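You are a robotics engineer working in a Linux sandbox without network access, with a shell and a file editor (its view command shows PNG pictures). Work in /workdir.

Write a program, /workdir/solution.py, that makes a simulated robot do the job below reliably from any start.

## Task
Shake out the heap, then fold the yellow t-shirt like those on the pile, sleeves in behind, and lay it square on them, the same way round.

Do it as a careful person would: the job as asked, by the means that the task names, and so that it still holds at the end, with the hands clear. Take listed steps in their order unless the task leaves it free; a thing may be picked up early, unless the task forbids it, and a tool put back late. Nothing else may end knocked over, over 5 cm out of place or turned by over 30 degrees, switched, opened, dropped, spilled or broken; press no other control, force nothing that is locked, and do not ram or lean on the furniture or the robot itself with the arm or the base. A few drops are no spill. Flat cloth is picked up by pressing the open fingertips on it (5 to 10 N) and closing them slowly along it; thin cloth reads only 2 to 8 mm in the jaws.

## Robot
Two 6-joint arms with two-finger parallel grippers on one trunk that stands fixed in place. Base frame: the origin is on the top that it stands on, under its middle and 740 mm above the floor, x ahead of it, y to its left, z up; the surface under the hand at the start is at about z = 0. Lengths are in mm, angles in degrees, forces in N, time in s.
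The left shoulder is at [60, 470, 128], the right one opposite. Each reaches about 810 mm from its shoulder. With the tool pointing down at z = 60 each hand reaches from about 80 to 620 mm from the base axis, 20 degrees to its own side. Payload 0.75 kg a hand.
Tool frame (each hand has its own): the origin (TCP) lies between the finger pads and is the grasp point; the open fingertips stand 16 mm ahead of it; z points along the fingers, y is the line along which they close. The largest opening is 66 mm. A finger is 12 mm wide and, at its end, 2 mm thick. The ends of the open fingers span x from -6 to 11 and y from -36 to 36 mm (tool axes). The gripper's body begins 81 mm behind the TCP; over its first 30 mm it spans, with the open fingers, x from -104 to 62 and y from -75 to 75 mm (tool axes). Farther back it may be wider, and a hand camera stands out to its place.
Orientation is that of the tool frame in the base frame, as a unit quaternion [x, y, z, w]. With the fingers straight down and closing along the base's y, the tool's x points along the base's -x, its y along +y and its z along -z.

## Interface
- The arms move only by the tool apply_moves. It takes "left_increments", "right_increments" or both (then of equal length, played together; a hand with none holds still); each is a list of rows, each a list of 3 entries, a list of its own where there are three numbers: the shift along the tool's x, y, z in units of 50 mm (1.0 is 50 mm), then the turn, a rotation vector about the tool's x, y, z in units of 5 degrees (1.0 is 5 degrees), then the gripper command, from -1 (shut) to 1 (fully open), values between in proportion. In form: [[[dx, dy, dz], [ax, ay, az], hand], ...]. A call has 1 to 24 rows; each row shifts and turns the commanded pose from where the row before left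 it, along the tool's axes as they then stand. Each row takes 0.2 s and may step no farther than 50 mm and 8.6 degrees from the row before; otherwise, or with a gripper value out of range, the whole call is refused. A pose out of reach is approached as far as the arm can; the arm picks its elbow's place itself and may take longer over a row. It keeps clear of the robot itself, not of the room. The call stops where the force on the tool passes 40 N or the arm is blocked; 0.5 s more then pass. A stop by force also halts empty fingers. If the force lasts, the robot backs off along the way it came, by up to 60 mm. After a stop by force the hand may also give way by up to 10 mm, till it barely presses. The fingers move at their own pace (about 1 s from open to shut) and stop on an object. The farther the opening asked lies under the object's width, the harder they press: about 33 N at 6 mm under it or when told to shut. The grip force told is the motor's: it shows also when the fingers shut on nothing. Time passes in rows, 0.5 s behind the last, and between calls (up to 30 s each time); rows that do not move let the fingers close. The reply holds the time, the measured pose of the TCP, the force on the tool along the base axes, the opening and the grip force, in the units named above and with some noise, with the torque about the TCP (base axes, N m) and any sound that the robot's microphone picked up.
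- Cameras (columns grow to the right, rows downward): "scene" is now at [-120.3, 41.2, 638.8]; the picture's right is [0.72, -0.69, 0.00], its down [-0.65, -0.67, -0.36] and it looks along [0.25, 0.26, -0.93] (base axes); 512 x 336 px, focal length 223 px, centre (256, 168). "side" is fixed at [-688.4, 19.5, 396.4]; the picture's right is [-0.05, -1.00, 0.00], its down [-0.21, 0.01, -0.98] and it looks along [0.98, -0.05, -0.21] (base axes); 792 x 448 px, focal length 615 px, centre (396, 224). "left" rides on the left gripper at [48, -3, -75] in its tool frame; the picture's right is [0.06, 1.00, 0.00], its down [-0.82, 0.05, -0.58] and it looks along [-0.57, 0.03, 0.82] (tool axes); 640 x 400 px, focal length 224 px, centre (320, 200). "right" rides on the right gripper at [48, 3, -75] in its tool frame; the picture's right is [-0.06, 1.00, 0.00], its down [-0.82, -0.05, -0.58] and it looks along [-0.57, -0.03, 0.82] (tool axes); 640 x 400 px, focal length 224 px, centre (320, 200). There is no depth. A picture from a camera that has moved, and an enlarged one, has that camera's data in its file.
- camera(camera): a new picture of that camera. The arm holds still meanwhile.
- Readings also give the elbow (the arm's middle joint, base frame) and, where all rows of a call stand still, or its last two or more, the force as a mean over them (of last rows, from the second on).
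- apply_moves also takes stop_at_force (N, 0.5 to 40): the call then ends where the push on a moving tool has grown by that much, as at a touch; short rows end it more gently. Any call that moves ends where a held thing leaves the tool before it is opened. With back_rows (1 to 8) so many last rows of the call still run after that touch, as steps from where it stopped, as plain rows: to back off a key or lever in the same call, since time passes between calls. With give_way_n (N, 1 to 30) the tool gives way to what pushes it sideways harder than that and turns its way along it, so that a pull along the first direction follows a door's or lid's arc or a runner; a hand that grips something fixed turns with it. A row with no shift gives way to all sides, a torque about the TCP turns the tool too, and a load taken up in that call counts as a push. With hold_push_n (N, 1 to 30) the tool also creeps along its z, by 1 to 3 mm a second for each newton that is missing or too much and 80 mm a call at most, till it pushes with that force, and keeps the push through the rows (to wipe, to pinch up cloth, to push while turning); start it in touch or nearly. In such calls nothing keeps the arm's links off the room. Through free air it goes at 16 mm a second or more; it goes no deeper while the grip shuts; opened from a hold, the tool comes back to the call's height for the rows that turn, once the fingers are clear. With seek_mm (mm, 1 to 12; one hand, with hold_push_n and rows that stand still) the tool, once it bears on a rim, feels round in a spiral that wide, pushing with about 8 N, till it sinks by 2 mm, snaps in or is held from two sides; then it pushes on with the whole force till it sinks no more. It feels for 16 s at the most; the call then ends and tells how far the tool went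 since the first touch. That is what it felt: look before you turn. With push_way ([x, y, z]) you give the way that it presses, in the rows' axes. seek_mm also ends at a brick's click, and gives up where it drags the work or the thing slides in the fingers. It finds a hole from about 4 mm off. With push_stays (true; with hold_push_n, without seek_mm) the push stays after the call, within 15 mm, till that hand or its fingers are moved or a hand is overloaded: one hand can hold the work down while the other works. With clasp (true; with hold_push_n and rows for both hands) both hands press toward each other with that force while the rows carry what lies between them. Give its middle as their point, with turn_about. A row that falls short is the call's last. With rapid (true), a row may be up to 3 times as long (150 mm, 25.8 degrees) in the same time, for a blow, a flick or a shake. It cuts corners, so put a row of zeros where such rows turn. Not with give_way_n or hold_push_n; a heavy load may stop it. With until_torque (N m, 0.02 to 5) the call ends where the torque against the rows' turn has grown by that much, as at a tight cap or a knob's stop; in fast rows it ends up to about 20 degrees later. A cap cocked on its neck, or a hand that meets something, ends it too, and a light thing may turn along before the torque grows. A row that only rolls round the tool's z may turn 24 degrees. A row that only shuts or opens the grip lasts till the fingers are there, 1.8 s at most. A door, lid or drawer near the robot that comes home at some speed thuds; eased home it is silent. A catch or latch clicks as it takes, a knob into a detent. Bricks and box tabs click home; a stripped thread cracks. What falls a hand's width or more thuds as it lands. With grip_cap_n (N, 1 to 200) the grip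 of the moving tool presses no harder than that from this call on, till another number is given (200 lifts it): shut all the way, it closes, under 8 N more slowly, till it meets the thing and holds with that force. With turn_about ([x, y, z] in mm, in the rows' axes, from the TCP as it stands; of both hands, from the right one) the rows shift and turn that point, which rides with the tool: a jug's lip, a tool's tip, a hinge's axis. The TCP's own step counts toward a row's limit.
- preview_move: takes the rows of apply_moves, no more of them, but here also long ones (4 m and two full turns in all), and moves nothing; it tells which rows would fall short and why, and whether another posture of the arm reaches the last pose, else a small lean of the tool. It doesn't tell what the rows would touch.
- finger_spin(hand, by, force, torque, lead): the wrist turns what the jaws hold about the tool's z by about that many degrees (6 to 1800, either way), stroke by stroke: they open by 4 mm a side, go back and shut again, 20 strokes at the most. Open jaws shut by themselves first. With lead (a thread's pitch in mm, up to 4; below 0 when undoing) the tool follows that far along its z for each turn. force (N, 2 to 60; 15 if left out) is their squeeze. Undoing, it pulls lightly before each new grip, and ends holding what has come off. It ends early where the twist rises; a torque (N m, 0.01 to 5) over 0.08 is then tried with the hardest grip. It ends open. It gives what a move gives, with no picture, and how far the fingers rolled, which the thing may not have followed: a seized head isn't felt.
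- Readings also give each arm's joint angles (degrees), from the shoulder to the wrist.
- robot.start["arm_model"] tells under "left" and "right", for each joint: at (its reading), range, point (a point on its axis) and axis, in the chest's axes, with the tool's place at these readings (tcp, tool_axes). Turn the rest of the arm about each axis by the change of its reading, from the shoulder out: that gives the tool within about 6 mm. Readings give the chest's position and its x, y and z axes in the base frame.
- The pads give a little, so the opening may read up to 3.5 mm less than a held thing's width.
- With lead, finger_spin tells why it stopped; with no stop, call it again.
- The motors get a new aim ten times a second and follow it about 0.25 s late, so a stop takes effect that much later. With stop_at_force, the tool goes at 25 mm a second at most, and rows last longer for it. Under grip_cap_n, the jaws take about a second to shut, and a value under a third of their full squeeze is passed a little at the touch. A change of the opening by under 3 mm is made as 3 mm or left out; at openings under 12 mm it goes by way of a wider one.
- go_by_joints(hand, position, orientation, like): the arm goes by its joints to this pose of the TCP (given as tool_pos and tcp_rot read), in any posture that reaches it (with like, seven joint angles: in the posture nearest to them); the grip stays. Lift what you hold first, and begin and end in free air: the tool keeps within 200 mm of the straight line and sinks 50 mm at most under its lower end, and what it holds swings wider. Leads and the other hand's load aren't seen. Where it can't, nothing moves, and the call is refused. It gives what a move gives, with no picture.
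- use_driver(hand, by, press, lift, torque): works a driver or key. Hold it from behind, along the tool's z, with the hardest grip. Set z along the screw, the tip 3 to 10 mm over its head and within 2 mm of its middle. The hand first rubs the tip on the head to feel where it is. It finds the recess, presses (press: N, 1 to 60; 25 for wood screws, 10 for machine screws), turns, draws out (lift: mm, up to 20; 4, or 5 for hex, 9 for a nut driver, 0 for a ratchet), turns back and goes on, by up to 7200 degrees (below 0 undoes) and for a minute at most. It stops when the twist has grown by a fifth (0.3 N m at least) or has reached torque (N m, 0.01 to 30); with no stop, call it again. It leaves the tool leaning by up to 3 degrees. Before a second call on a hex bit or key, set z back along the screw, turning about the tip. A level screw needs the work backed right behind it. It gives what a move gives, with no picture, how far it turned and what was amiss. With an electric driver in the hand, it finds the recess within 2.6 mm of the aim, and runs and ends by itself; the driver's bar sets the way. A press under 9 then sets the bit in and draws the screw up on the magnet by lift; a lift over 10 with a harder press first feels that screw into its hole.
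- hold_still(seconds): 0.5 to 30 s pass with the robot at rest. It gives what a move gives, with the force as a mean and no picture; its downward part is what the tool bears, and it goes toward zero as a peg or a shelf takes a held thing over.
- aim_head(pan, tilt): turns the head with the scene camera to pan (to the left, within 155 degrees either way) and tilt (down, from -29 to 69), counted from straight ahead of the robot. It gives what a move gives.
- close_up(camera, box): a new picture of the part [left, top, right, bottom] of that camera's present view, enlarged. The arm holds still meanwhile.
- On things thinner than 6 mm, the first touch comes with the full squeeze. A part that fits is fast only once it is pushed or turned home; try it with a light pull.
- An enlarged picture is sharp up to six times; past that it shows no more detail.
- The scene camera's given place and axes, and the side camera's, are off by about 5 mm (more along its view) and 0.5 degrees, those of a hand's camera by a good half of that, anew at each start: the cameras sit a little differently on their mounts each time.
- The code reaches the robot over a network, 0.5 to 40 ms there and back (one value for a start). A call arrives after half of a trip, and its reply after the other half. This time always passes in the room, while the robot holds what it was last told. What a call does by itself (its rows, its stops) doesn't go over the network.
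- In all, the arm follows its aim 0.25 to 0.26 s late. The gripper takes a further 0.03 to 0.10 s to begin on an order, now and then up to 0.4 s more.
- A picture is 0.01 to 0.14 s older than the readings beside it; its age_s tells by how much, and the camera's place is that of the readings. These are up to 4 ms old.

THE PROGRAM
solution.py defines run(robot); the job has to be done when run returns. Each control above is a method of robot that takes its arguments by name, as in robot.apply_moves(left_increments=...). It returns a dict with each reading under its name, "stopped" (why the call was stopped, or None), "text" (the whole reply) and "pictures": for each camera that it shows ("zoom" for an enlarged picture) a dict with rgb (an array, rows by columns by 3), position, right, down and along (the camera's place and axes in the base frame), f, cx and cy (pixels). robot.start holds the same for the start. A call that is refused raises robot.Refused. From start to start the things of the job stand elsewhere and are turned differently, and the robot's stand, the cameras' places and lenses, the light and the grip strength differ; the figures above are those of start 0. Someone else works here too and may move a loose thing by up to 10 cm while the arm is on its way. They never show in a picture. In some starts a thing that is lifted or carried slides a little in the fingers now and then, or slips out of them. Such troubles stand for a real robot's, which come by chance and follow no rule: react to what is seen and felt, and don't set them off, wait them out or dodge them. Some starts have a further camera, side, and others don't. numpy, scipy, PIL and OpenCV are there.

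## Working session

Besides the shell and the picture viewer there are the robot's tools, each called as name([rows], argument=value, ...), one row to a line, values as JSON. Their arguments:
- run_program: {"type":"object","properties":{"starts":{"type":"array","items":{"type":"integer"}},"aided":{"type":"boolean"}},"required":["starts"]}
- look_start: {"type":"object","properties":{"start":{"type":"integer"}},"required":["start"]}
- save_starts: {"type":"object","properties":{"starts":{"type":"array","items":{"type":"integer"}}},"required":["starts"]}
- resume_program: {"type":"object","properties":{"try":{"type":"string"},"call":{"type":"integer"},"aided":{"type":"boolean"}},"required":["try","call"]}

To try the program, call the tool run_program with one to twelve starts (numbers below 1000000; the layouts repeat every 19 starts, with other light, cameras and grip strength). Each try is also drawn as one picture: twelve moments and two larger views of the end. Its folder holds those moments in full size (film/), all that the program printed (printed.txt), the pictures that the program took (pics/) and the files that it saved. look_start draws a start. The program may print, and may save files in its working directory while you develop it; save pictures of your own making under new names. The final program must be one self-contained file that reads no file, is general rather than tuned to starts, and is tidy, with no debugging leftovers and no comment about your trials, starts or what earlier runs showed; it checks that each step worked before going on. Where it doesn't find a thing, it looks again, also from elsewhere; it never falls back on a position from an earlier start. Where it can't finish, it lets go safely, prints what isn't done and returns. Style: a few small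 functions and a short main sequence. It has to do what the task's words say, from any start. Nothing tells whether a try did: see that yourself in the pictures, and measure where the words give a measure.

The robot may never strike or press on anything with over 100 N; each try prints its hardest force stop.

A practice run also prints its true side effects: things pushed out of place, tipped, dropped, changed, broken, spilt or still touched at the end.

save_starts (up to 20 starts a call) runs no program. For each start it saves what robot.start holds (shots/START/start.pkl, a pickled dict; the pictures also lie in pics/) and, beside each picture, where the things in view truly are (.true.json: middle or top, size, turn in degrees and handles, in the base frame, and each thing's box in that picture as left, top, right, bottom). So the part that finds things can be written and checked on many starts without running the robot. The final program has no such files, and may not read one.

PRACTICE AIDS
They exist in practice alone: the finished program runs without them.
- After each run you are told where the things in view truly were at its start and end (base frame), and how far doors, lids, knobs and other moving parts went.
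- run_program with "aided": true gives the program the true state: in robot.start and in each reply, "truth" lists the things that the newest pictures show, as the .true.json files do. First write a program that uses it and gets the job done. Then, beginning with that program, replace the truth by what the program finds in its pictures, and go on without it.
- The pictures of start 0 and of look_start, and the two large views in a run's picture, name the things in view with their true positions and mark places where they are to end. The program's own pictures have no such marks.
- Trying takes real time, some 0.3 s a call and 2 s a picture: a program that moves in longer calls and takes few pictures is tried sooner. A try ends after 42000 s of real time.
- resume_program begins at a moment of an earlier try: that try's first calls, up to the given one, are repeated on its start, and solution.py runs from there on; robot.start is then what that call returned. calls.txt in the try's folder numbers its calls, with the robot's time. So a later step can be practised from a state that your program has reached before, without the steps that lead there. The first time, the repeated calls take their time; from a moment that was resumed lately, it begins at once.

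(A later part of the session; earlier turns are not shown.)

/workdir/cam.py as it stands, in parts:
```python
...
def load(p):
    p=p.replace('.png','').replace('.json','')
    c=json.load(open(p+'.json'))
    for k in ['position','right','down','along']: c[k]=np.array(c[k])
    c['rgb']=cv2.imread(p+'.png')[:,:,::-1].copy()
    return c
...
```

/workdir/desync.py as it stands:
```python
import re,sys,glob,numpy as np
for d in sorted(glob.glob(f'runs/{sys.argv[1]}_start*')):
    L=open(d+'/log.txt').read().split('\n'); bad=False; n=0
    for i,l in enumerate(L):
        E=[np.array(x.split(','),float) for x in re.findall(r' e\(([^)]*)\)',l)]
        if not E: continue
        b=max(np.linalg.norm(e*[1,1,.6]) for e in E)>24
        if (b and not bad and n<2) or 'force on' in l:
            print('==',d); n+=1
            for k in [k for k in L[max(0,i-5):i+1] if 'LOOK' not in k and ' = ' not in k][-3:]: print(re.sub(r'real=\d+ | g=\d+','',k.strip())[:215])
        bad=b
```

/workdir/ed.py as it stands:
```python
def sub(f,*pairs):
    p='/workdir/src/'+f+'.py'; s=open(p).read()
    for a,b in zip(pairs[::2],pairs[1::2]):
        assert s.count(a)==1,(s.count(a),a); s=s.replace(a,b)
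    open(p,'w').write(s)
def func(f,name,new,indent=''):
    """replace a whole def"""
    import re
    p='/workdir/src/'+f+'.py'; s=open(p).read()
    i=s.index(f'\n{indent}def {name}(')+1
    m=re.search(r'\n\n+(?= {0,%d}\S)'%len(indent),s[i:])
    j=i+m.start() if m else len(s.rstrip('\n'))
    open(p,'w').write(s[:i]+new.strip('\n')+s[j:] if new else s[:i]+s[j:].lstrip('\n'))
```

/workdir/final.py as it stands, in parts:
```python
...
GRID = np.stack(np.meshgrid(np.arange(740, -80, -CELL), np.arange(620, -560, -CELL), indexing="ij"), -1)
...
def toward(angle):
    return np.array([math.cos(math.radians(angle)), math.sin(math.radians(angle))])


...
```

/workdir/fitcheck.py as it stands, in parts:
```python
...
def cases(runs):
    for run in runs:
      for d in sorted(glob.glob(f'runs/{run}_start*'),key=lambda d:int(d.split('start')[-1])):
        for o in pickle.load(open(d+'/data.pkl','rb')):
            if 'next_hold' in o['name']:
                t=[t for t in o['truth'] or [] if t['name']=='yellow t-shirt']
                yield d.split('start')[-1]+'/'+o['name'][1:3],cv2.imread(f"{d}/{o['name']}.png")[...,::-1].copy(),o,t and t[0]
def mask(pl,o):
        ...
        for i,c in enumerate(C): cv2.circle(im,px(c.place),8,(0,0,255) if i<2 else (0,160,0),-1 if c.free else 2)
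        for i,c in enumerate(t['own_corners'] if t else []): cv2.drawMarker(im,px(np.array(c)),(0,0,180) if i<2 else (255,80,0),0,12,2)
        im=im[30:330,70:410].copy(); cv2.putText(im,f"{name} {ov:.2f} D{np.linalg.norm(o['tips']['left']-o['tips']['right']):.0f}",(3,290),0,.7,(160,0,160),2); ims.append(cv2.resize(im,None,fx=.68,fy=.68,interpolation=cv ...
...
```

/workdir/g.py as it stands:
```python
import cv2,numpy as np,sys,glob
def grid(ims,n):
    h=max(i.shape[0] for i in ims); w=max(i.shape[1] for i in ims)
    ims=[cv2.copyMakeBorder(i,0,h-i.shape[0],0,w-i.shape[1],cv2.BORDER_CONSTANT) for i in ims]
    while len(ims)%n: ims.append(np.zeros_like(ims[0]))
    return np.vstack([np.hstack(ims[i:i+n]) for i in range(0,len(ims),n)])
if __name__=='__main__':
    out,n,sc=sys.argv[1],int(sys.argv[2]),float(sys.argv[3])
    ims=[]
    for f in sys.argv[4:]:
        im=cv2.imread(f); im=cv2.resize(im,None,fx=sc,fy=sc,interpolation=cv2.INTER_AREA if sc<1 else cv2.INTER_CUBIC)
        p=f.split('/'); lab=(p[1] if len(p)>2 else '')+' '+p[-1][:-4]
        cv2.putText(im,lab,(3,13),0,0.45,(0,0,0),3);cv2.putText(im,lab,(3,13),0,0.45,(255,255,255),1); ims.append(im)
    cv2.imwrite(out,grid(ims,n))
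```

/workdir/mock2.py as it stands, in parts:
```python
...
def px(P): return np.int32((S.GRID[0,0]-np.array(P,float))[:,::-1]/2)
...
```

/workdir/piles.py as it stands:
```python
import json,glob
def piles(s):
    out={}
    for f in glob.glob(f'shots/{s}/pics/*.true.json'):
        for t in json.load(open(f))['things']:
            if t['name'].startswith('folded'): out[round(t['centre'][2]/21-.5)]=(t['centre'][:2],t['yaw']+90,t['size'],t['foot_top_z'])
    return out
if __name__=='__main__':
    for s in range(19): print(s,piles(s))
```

run_program(starts=[0,1,2,3,4,5,7,8,9,11,17,18], aided=true)

```text
start 0: the program ran to its end; ended at 121 s after 110 calls; force stops 0; side effects: none; picture: runs/021_start0/film.png
truly, at the start (base frame, mm): yellow t-shirt middle [129.0, 162.0, 36.0], its own corners (two of the hem, then the upper outer ends) [[56.0, 166.0, 3.0], [141.0, 183.0, 20.0], [145.0, 61.0, 1.0], [75.0, 239.0, 1.0]], the middle of its top edge [221.0, 114.0, 3.0], 17% lying open; folded yellow t-shirt middle [76.0, -247.0, 31.0], turned -95.0 degrees; folded yellow t-shirt middle [85.0, -249.0, 10.0], turned -97.0 degrees
truly, at the end (base frame, mm): yellow t-shirt middle [88.0, -240.0, 53.0], its own corners (two of the hem, then the upper outer ends) [[174.0, -196.0, 47.0], [187.0, -285.0, 46.0], [141.0, -237.0, 58.0], [144.0, -270.0, 47.0]], the middle of its top edge [219.0, -261.0, 21.0], 31% lying open; folded yellow t-shirt middle [74.0, -247.0, 31.0], turned -94.0 degrees; folded yellow t-shirt middle [85.0, -248.0, 10.0], turned -97.0 degrees

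start 1: the program ran to its end; ended at 165 s after 114 calls; force stops 0; side effects: class tee is still touched; picture: runs/021_start1/film.png
truly, at the start (base frame, mm): yellow t-shirt middle [79.0, 212.0, 36.0], its own corners (two of the hem, then the upper outer ends) [[6.0, 216.0, 3.0], [91.0, 233.0, 20.0], [95.0, 111.0, 1.0], [25.0, 289.0, 1.0]], the middle of its top edge [171.0, 164.0, 3.0], 17% lying open; folded yellow t-shirt middle [97.0, -203.0, 31.0], turned -73.0 degrees; folded yellow t-shirt middle [106.0, -190.0, 10.0], turned -76.0 degrees
truly, at the end (base frame, mm): yellow t-shirt middle [354.0, 116.0, 21.0], its own corners (two of the hem, then the upper outer ends) [[141.0, 96.0, 4.0], [177.0, 146.0, 2.0], [404.0, 64.0, 1.0], [382.0, 135.0, 1.0]], the middle of its top edge [497.0, 97.0, 1.0], 30% lying open; folded yellow t-shirt middle [97.0, -203.0, 31.0], turned -73.0 degrees; folded yellow t-shirt middle [106.0, -190.0, 10.0], turned -76.0 degrees
G['limit']: raise TimeUp()
                                        ^^^^^^^^^^^^^^
<run_path>.TimeUp

start 2: the program ran to its end; ended at 168 s after 113 calls; force stops 0; side effects: class tee is still touched; picture: runs/021_start2/film.png
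truly, at the start (base frame, mm): yellow t-shirt middle [129.0, 162.0, 36.0], its own corners (two of the hem, then the upper outer ends) [[56.0, 166.0, 3.0], [141.0, 183.0, 20.0], [145.0, 61.0, 1.0], [75.0, 239.0, 1.0]], the middle of its top edge [221.0, 114.0, 3.0], 17% lying open; folded yellow t-shirt middle [236.0, -209.0, 31.0], turned -103.0 degrees; folded yellow t-shirt middle [246.0, -212.0, 10.0], turned -105.0 degrees
truly, at the end (base frame, mm): yellow t-shirt middle [629.0, 135.0, 275.0], its own corners (two of the hem, then the upper outer ends) [[598.0, 278.0, 494.0], [606.0, -39.0, 485.0], [702.0, 2.0, 123.0], [583.0, 204.0, 150.0]], the middle of its top edge [616.0, 157.0, 55.0], 12% lying open
G['limit']: raise TimeUp()
                                        ^^^^^^^^^^^^^^
<run_path>.TimeUp

start 3: the program ran to its end; ended at 122 s after 109 calls; force stops 0; side effects: none; picture: runs/021_start3/film.png
truly, at the start (base frame, mm): yellow t-shirt middle [129.0, 162.0, 36.0], its own corners (two of the hem, then the upper outer ends) [[56.0, 166.0, 3.0], [141.0, 183.0, 20.0], [145.0, 61.0, 1.0], [75.0, 239.0, 1.0]], the middle of its top edge [221.0, 114.0, 3.0], 17% lying open; folded yellow t-shirt middle [105.0, -199.0, 31.0], turned -101.0 degrees; folded yellow t-shirt middle [114.0, -203.0, 10.0], turned -103.0 degrees
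truly, at the end (base frame, mm): yellow t-shirt middle [89.0, -203.0, 52.0], its own corners (two of the hem, then the upper outer ends) [[219.0, -135.0, 54.0], [180.0, -278.0, 50.0], [141.0, -178.0, 51.0], [139.0, -233.0, 47.0]], the middle of its top edge [205.0, -244.0, 42.0], 31% lying open; folded yellow t-shirt middle [96.0, -193.0, 31.0], turned -103.0 degrees; folded yellow t-shirt middle [113.0, -202.0, 10.0], turned -104.0 degrees
truly, parts that move: brown card box right front ear turns from 90 (shut) to 0 (open) degrees: -0 at the start, -0 to -0 on the way, -0 at the end; brown card box front wall turns from 90 (shut) to 0 (open) degrees: -0 at the start, -0 to -0 on the way, -0 at the end; brown card box wall top turns from 90 (shut) to 0 (open) degrees: -0 at the start, -0 to -0 on the way, -0 at the end; brown card box inner wall turns from 90 (shut) to 0 (open) degrees: 0 at the start, 0 to 0 on the way, 0 at the end; brown card box left front ear turns from 90 (shut) to 0 (open) degrees: -0 at the start, -0 to -0 on the way, -0 at the end

start 4: the program ran to its end; ended at 119 s after 110 calls; force stops 0; side effects: none; picture: runs/021_start4/film.png
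truly, at the start (base frame, mm): yellow t-shirt middle [121.0, 148.0, 36.0], its own corners (two of the hem, then the upper outer ends) [[194.0, 144.0, 3.0], [109.0, 127.0, 20.0], [105.0, 249.0, 1.0], [175.0, 71.0, 1.0]], the middle of its top edge [29.0, 196.0, 3.0], 17% lying open; folded yellow t-shirt middle [161.0, -214.0, 31.0], turned -104.0 degrees; folded yellow t-shirt middle [171.0, -216.0, 10.0], turned -107.0 degrees
truly, at the end (base frame, mm): yellow t-shirt middle [161.0, -225.0, 51.0], its own corners (two of the hem, then the upper outer ends) [[282.0, -157.0, 36.0], [238.0, -305.0, 40.0], [229.0, -241.0, 48.0], [204.0, -258.0, 47.0]], the middle of its top edge [272.0, -267.0, 22.0], 32% lying open; folded yellow t-shirt middle [171.0, -216.0, 10.0], turned -107.0 degrees; folded yellow t-shirt middle [131.0, -212.0, 31.0], turned -116.0 degrees

start 5: the program ran to its end; ended at 168 s after 118 calls; force stops 0; side effects: class tee is still touched; picture: runs/021_start5/film.png
truly, at the start (base frame, mm): yellow t-shirt middle [129.0, 162.0, 36.0], its own corners (two of the hem, then the upper outer ends) [[56.0, 166.0, 3.0], [141.0, 183.0, 20.0], [145.0, 61.0, 1.0], [75.0, 239.0, 1.0]], the middle of its top edge [221.0, 114.0, 3.0], 17% lying open; folded yellow t-shirt middle [178.0, -237.0, 31.0], turned -83.0 degrees; folded yellow t-shirt middle [190.0, -228.0, 10.0], turned -86.0 degrees
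truly, at the end (base frame, mm): yellow t-shirt middle [637.0, 142.0, 293.0], its own corners (two of the hem, then the upper outer ends) [[595.0, -47.0, 500.0], [609.0, 219.0, 425.0], [612.0, 282.0, 190.0], [657.0, -34.0, 128.0]], the middle of its top edge [655.0, 194.0, 98.0], 19% lying open
G['limit']: raise TimeUp()
                                        ^^^^^^^^^^^^^^
<run_path>.TimeUp

start 7: the program ran to its end; ended at 138 s after 119 calls; force stops 0; side effects: none; picture: runs/021_start7/film.png
truly, at the start (base frame, mm): yellow t-shirt middle [121.0, 148.0, 36.0], its own corners (two of the hem, then the upper outer ends) [[194.0, 144.0, 3.0], [109.0, 127.0, 20.0], [105.0, 249.0, 1.0], [175.0, 71.0, 1.0]], the middle of its top edge [29.0, 196.0, 3.0], 17% lying open; folded yellow t-shirt middle [134.0, -231.0, 31.0], turned -116.0 degrees; folded yellow t-shirt middle [144.0, -226.0, 10.0], turned -118.0 degrees
truly, at the end (base frame, mm): yellow t-shirt middle [123.0, -233.0, 52.0], its own corners (two of the hem, then the upper outer ends) [[257.0, -213.0, 48.0], [166.0, -343.0, 47.0], [194.0, -241.0, 55.0], [153.0, -268.0, 46.0]], the middle of its top edge [237.0, -300.0, 42.0], 31% lying open; folded yellow t-shirt middle [133.0, -231.0, 31.0], turned -116.0 degrees; folded yellow t-shirt middle [144.0, -226.0, 10.0], turned -118.0 degrees

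start 8: the program ran to its end; ended at 123 s after 110 calls; force stops 0; side effects: none; picture: runs/021_start8/film.png
truly, at the start (base frame, mm): yellow t-shirt middle [121.0, 148.0, 36.0], its own corners (two of the hem, then the upper outer ends) [[194.0, 144.0, 3.0], [109.0, 127.0, 20.0], [105.0, 249.0, 1.0], [175.0, 71.0, 1.0]], the middle of its top edge [29.0, 196.0, 3.0], 17% lying open; folded yellow t-shirt middle [179.0, -234.0, 31.0], turned -79.0 degrees; folded yellow t-shirt middle [190.0, -221.0, 10.0], turned -81.0 degrees
truly, at the end (base frame, mm): yellow t-shirt middle [165.0, -241.0, 51.0], its own corners (two of the hem, then the upper outer ends) [[258.0, -166.0, 49.0], [271.0, -280.0, 51.0], [197.0, -187.0, 54.0], [226.0, -237.0, 47.0]], the middle of its top edge [288.0, -214.0, 37.0], 31% lying open; folded yellow t-shirt middle [165.0, -234.0, 31.0], turned -79.0 degrees; folded yellow t-shirt middle [190.0, -221.0, 10.0], turned -81.0 degrees
truly, parts that move: brown card box right back ear turns from 90 (shut) to 0 (open) degrees: 0 at the start, 0 to 0 on the way, 0 at the end; brown card box right side turns from 90 (shut) to 0 (open) degrees: 0 at the start, 0 to 0 on the way, 0 at the end; brown card box right front ear turns from 90 (shut) to 0 (open) degrees: -0 at the start, -0 to -0 on the way, -0 at the end; brown card box back wall turns from 90 (shut) to 0 (open) degrees: -0 at the start, -0 to -0 on the way, -0 at the end; brown card box left back ear turns from 90 (shut) to 0 (open) degrees: 0 at the start, 0 to 0 on the way, 0 at the end; brown card box left side turns from 90 (shut) to 0 (open) degrees: 0 at the start, 0 to 0 on the way, 0 at the end; brown card box front wall turns from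 90 (shut) to 0 (open) degrees: -0 at the start, -0 to -0 on the way, -0 at the end

start 9: the program ran to its end; ended at 166 s after 123 calls; force stops 1, the hardest at 44 N; side effects: class tee is still touched; picture: runs/021_start9/film.png
truly, at the start (base frame, mm): yellow t-shirt middle [121.0, 148.0, 36.0], its own corners (two of the hem, then the upper outer ends) [[194.0, 144.0, 3.0], [109.0, 127.0, 20.0], [105.0, 249.0, 1.0], [175.0, 71.0, 1.0]], the middle of its top edge [29.0, 196.0, 3.0], 17% lying open; folded yellow t-shirt middle [183.0, -229.0, 31.0], turned -95.0 degrees; folded yellow t-shirt middle [192.0, -230.0, 10.0], turned -97.0 degrees
truly, at the end (base frame, mm): yellow t-shirt middle [318.0, 148.0, 14.0], its own corners (two of the hem, then the upper outer ends) [[145.0, -7.0, 17.0], [481.0, -5.0, 11.0], [530.0, 218.0, 11.0], [128.0, 228.0, 1.0]], the middle of its top edge [289.0, 198.0, 2.0], 51% lying open; folded yellow t-shirt middle [192.0, -230.0, 10.0], turned -97.0 degrees; folded yellow t-shirt middle [183.0, -229.0, 31.0], turned -95.0 degrees
G['limit']: raise TimeUp()
                                        ^^^^^^^^^^^^^^
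<run_path>.TimeUp

start 11: the program ran to its end; ended at 141 s after 124 calls; force stops 0; side effects: none; picture: runs/021_start11/film.png
truly, at the start (base frame, mm): yellow t-shirt middle [71.0, 198.0, 36.0], its own corners (two of the hem, then the upper outer ends) [[144.0, 194.0, 3.0], [59.0, 177.0, 20.0], [55.0, 299.0, 1.0], [125.0, 121.0, 1.0]], the middle of its top edge [-21.0, 246.0, 3.0], 17% lying open
truly, at the end (base frame, mm): yellow t-shirt middle [35.0, -197.0, 55.0], its own corners (two of the hem, then the upper outer ends) [[105.0, -140.0, 48.0], [138.0, -192.0, 46.0], [99.0, -192.0, 59.0], [88.0, -207.0, 46.0]], the middle of its top edge [177.0, -170.0, 51.0], 31% lying open; folded yellow t-shirt middle [56.0, -199.0, 31.0], turned -75.0 degrees; folded yellow t-shirt middle [66.0, -186.0, 10.0], turned -78.0 degrees

start 17: the program ran to its end; ended at 135 s after 122 calls; force stops 0; side effects: class tee is still touched; picture: runs/021_start17/film.png
truly, at the start (base frame, mm): yellow t-shirt middle [129.0, 112.0, 36.0], its own corners (two of the hem, then the upper outer ends) [[56.0, 116.0, 3.0], [141.0, 133.0, 20.0], [145.0, 11.0, 1.0], [75.0, 189.0, 1.0]], the middle of its top edge [221.0, 64.0, 3.0], 17% lying open; folded yellow t-shirt middle [188.0, -246.0, 31.0], turned -62.0 degrees; folded yellow t-shirt middle [188.0, -244.0, 10.0], turned -62.0 degrees
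truly, at the end (base frame, mm): yellow t-shirt middle [182.0, -245.0, 55.0], its own corners (two of the hem, then the upper outer ends) [[250.0, -171.0, 47.0], [295.0, -245.0, 46.0], [206.0, -198.0, 58.0], [231.0, -254.0, 49.0]], the middle of its top edge [313.0, -181.0, 49.0], 31% lying open; folded yellow t-shirt middle [188.0, -246.0, 31.0], turned -62.0 degrees; folded yellow t-shirt middle [188.0, -244.0, 10.0], turned -62.0 degrees

start 18: the program ran to its end; ended at 119 s after 109 calls; force stops 0; side effects: none; picture: runs/021_start18/film.png
truly, at the start (base frame, mm): yellow t-shirt middle [121.0, 148.0, 36.0], its own corners (two of the hem, then the upper outer ends) [[194.0, 144.0, 3.0], [109.0, 127.0, 20.0], [105.0, 249.0, 1.0], [175.0, 71.0, 1.0]], the middle of its top edge [29.0, 196.0, 3.0], 17% lying open; folded yellow t-shirt middle [248.0, -218.0, 31.0], turned -100.0 degrees; folded yellow t-shirt middle [258.0, -222.0, 10.0], turned -103.0 degrees
truly, at the end (base frame, mm): yellow t-shirt middle [249.0, -224.0, 54.0], its own corners (two of the hem, then the upper outer ends) [[359.0, -130.0, 56.0], [327.0, -252.0, 55.0], [315.0, -220.0, 64.0], [293.0, -264.0, 62.0]], the middle of its top edge [372.0, -250.0, 30.0], 32% lying open; folded yellow t-shirt middle [248.0, -218.0, 31.0], turned -100.0 degrees; folded yellow t-shirt middle [258.0, -222.0, 10.0], turned -103.0 degrees
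```

```bash
cd /workdir && cat > flow.sh <<'EOF'
for d in $(ls -d runs/$1_start* | sort -t t -k3 -n); do echo "== ${d#*start}: $(grep -E '^>|Starting|Not done|= overhang|!! short' $d/log.txt | grep -vE 'next_hold|put_down|calibrate|> overhang' | sed 's/^w[0-9].*Starting/Starting/; s/^> //; s/ t= /@/; s/\.[0-9]$//; s/Starting over:/!!/; s/take_by_ends/ends/; s/lay_face_up/LAY/; s/change_hands/swap/; s/fold_sides_under/U/; s/fold_onto_pile/X/' | cut -c1-70 | tr '\n' ' ')"; done
EOF
sh flow.sh 021; python3 g.py v/a.png 4 0.9 $(ls runs/021_start*/end_top.png | sort -t t -k3 -n)
```

```text
== 0: pick_up@8 ends@17 drape@49 LAY@65 U@81   = overhang 14 
== 1: pick_up@8 ends@18 drape@51 ends@68 drape@82 drape@97 LAY@112 U@128 !! the shirt slipped out of the fingers. pick_up@154 
== 2: pick_up@8 ends@17 drape@67 ends@85 drape@100 LAY@116 swap@138 
== 3: pick_up@7 ends@16 drape@48 LAY@64 U@81   = overhang 24 
== 4: pick_up@8 ends@17 drape@49 LAY@64 U@80   = overhang 37 
== 5: pick_up@8 ends@16 drape@68 ends@85 drape@101 ends@118 drape@132 drape@147 LAY@163 
== 7: pick_up@8 ends@17 drape@49 drape@64 LAY@80 U@95   = overhang 24 
== 8: pick_up@8 ends@17 drape@49 LAY@66 U@82   = overhang 21 
== 9: pick_up@8 ends@17 drape@49 ends@67 drape@83 drape@97 LAY@113   !! short n: row 1 (row 1: the arm would meet the robot's body; short   !! short n: row 1 (row 1: the arm would meet the robot's body; short   !! short n: row 1 (row 1: the arm would meet the robot's body; short   !! short n: row 1 (row 1: the arm would meet the robot's body; short   !! short n: row 1 (row 1: the arm would meet the robot's body; short   !! short n: row 1 (row 1: the arm would meet the robot's body; short   !! short n: row 1 (row 1: the arm would meet the robot's body; short   !! short n: row 1 (row 1: the arm would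 meet the robot's body; short swap@139 
== 11: pick_up@8 ends@17 drape@50 drape@66 LAY@82 U@97   = overhang 16 
== 17: pick_up@8 ends@17 drape@48 drape@63 LAY@79 U@95   = overhang 21 
== 18: pick_up@7 ends@16 drape@47 LAY@63 U@79   = overhang 21 
```

View /workdir/v/a.png

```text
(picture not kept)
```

```bash
cd /workdir && cat > ev.py <<'EOF'
"""rectified end views against the true pile; python3 ev.py RUN"""
import sys,glob,pickle,os,json
from final import *
from g import grid
from piles import piles
np.set_printoptions(precision=0,suppress=True,linewidth=200)
ims=[]
for d in [d for r in sys.argv[1].split(',') for d in sorted(glob.glob(f'runs/{r}_start*'),key=lambda d:int(d.split('start')[-1]))]:
    s=int(d.split('start')[-1]); D=pickle.load(open(d+'/data.pkl','rb'))
    for o in [o for o in D if 'overhang' in o['name'] or 'neat' in o['name']]:
        c,a=o['pile']; F=np.array([toward(a),toward(a+90)]); cam=o['cam']+o['offset']
        pl=cv2.imread(f"{d}/{o['name']}.png")
        S,T=np.meshgrid(np.arange(170,-170,-1.),np.arange(160,-160,-1.),indexing='ij'); P=c+np.stack([S,T],-1)@F
        P=cam[:2]+(P-cam[:2])*(cam[2]-4)/(cam[2]-52); uv=((GRID[0,0]-P)/2)[...,::-1].astype(np.float32)
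        im=cv2.remap(pl,uv,None,cv2.INTER_CUBIC); px=lambda q:(int(160-q[1]),int(170-q[0]))
        cv2.rectangle(im,px((122,107)),px((-122,-107)),(255,0,0),1); txt=''
        if o['truth']:
            t=[t for t in o['truth'] if t['name']=='yellow t-shirt'][0]; p=[t for t in o['truth'] if t['name'].startswith('folded') and t['centre'][2]>20]
            c0,a0=piles(s%19).get(1,([56,-199],15))[:2]; F0=np.array([toward(a0),toward(a0+90)]); rel=lambda q:F0@(np.array(q[:2])-c0)
            C=np.array([rel(q) for q in t['corners']]); C=C[np.argsort(np.arctan2(C[:,1],C[:,0]))]
            print(d[5:8],s,'seen',rel(c),'moved',p and (rel(p[0]['centre']),p[0]['yaw']+90-a0),'NR,FR,FL,NL',*C,'neck',rel(t['neck']),t['neck'][2],'hem',*[rel(q) for q in t['own_corners'][:2]],'top',t['top_z'],'ctr',rel(t['centre']))
            for q in C: cv2.circle(im,px(q),3,(0,0,255),1)
        cv2.putText(im,f'{d[5:8]}/{s} {o["name"][:3]}',(3,14),0,.55,(160,0,160),2); ims.append(im)
cv2.imwrite('v/a.png',grid(ims,min(len(ims),6 if len(ims)>8 else 4)))
EOF
python3 ev.py 021 | sed 's/array//g; s/\. / /g; s/\.\]/]/g; s/  */ /g'; for s in 4 18; do grep -A30 'fold_onto_pile t= ' runs/021_start$s/log.txt | grep -v -E 'LOOK|overhang|as_pile' | sed 's/real=[0-9]* //; s/^ *//; s/fold_onto_pile//; s/w[0-9]*://g' | cut -c1-190; done; ls runs/021_start17 runs/021_start17/film | tr '\n' ' '
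```

```text
021 0 seen [3 3] moved (([-2., -0]), 1.0) NR,FR,FL,NL [ -98 -103] [ 110 -121] [117 114] [-109 94] neck [144 -1] 21.0 hem [93 59] [114 -28] top 80.0 ctr [11 8]
021 3 seen [2 1] moved (([-10., 4]), -2.0) NR,FR,FL,NL [-136 -107] [ 90 -127] [ 92 117] [-110 110] neck [107 -25] 42.0 hem [100 85] [ 89 -63] top 74.0 ctr [-15 -7]
021 4 seen [ 4 -2] moved (([-30., -5]), -12.0) NR,FR,FL,NL [-115 -106] [ 90 -149] [116 99] [-111 95] neck [121 -25] 22.0 hem [104 85] [ 97 -70] top 79.0 ctr [ 3 -11]
021 7 seen [ 1 -7] moved (([-1., -0]), 0.0) NR,FR,FL,NL [-132 -100] [ 95 -133] [112 97] [-110 101] neck [123 -17] 42.0 hem [103 70] [ 78 -87] top 75.0 ctr [-9 -7]
021 8 seen [-6 -4] moved (([-14., 3]), 0.0) NR,FR,FL,NL [-123 -112] [ 110 -103] [ 83 128] [-119 96] neck [111 -1] 37.0 hem [91 52] [ 82 -63] top 71.0 ctr [-15 -4]
021 11 seen [-1 -5] moved (([0., 0]), 0.0) NR,FR,FL,NL [-130 -104] [ 72 -126] [ 93 104] [-118 103] neck [124 -3] 51.0 hem [63 44] [ 81 -14] top 86.0 ctr [-20 7]
021 17 seen [-2 3] moved (([0., 0]), 0.0) NR,FR,FL,NL [-109 -105] [ 97 -115] [ 96 110] [-112 105] neck [141 -1] 49.0 hem [90 37] [ 95 -49] top 81.0 ctr [-5 4]
021 18 seen [-3 -5] moved (([0., 0]), 0.0) NR,FR,FL,NL [-108 -109] [ 115 -126] [ 88 129] [-115 90] neck [128 -10] 30.0 hem [ 94 106] [ 84 -20] top 77.0 ctr [ 2 -6]
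212 >  t= 93.8
 t=98.4 | l (354,435,206) e(3,-4,-8) ln=1 F(8,-1,2) w=23.1 g=0 | r (325,-400,175) e(-4,0,-10) ln=2 F(0,0,-6) w=22.8 g=0
220 220 220 218 218 214 214 214 214 212 214 210 208 206 214   pinch [ {l:[(384,195) (0.00,-1.00)] r:[(385,31) (-0.00,1.00)]} 1.00] {'least_lean': 20, 'level': 4.0}
 t=102.0 | l (384,195,9) e(0,0,4) ln=20 F(0,1,13) w=66.0 g=0 | r (384,30,7) e(0,-1,2) ln=21 F(2,1,8) w=65.7 g=0
 t=103.8 | l (383,193,8) e(0,-1,3) ln=20 F(-2,0,9) w=7.3 g=12 | r (386,30,4) e(1,-1,2) ln=22 F(5,4,11) w=4.3 g=5
 t=109.3 | l (360,-43,165) e(-2,4,-9) ln=27 F(-7,11,-3) w=6.6 g=11 | r (336,-213,159) e(1,1,-10) ln=19 F(8,4,1) w=4.0 g=4
 t=110.7 | l (337,-167,164) e(-2,2,-10) ln=40 F(-8,17,-4) w=6.6 g=11 | r (300,-335,166) e(0,0,-4) ln=20 F(8,2,1) w=4.0 g=4
 t=113.8 | l (95,-111,60) e(10,0,-9) ln=34 F(8,-12,6) w=6.6 g=11 | r (46,-277,70) e(0,0,3) ln=5 F(0,1,5) w=4.0 g=5
The shirt lies folded on the pile.
214 >  t= 93.2
 t=97.7 | l (353,438,206) e(3,-2,-8) ln=1 F(9,-1,2) w=22.7 g=0 | r (327,-396,173) e(-3,3,-11) ln=2 F(1,0,-5) w=23.4 g=0
228 228 224 222 220 218 218 218 216 214 212 210 208 204 216   pinch [ {l:[(387,197) (-0.00,-1.00)] r:[(387,31) (0.00,1.00)]} 1.00] {'least_lean': 20, 'level': 4.0}
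 t=101.2 | l (389,197,7) e(1,0,2) ln=20 F(0,1,10) w=65.9 g=0 | r (389,32,16) e(1,1,11) ln=20 F(4,3,19) w=65.9 g=1
 t=103.0 | l (388,196,7) e(0,-1,3) ln=20 F(-2,1,10) w=6.1 g=21 | r (383,35,15) e(-3,3,6) ln=21 F(-2,0,9) w=4.3 g=12
 t=108.5 | l (436,-7,158) e(0,2,-9) ln=26 F(-10,11,-5) w=6.1 g=20 | r (419,-173,157) e(0,3,-19) ln=19 F(11,7,2) w=3.2 g=32
 t=110.1 | l (414,-161,155) e(-1,4,-12) ln=47 F(-9,17,-2) w=5.8 g=20 | r (390,-328,166) e(1,2,-10) ln=20 F(10,2,0) w=3.2 g=32
 t=113.2 | l (172,-120,55) e(13,3,-9) ln=35 F(10,-14,7) w=5.8 g=19 | r (131,-288,75) e(0,0,2) ln=5 F(1,0,3) w=3.2 g=32
The shirt lies folded on the pile.
runs/021_start17: calls.txt data.pkl end_side.png end_top.png film film.png log.txt p01_calibrate.png p02_pick_up.png p03_take_by_ends.png p04_take_by_ends.png p05_next_hold.png p06_next_hold.png p07_lay_face_up.png p08_fold_sides_under.png p09_fold_onto_pile.png p10_overhang.png pics printed.txt solution.py x1_left.png x1_right.png x1_side.png x2_left.png x2_right.png x2_side.png x3_left.png x3_right.png x3_side.png x4_left.png x4_right.png x4_side.png  runs/021_start17/film: 00_0s.png 01_12s.png 02_18s.png 03_32s.png 04_49s.png 05_57s.png 06_73s.png 07_85s.png 08_101s.png 09_113s.png 10_134s.png 11_135s.png 
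```

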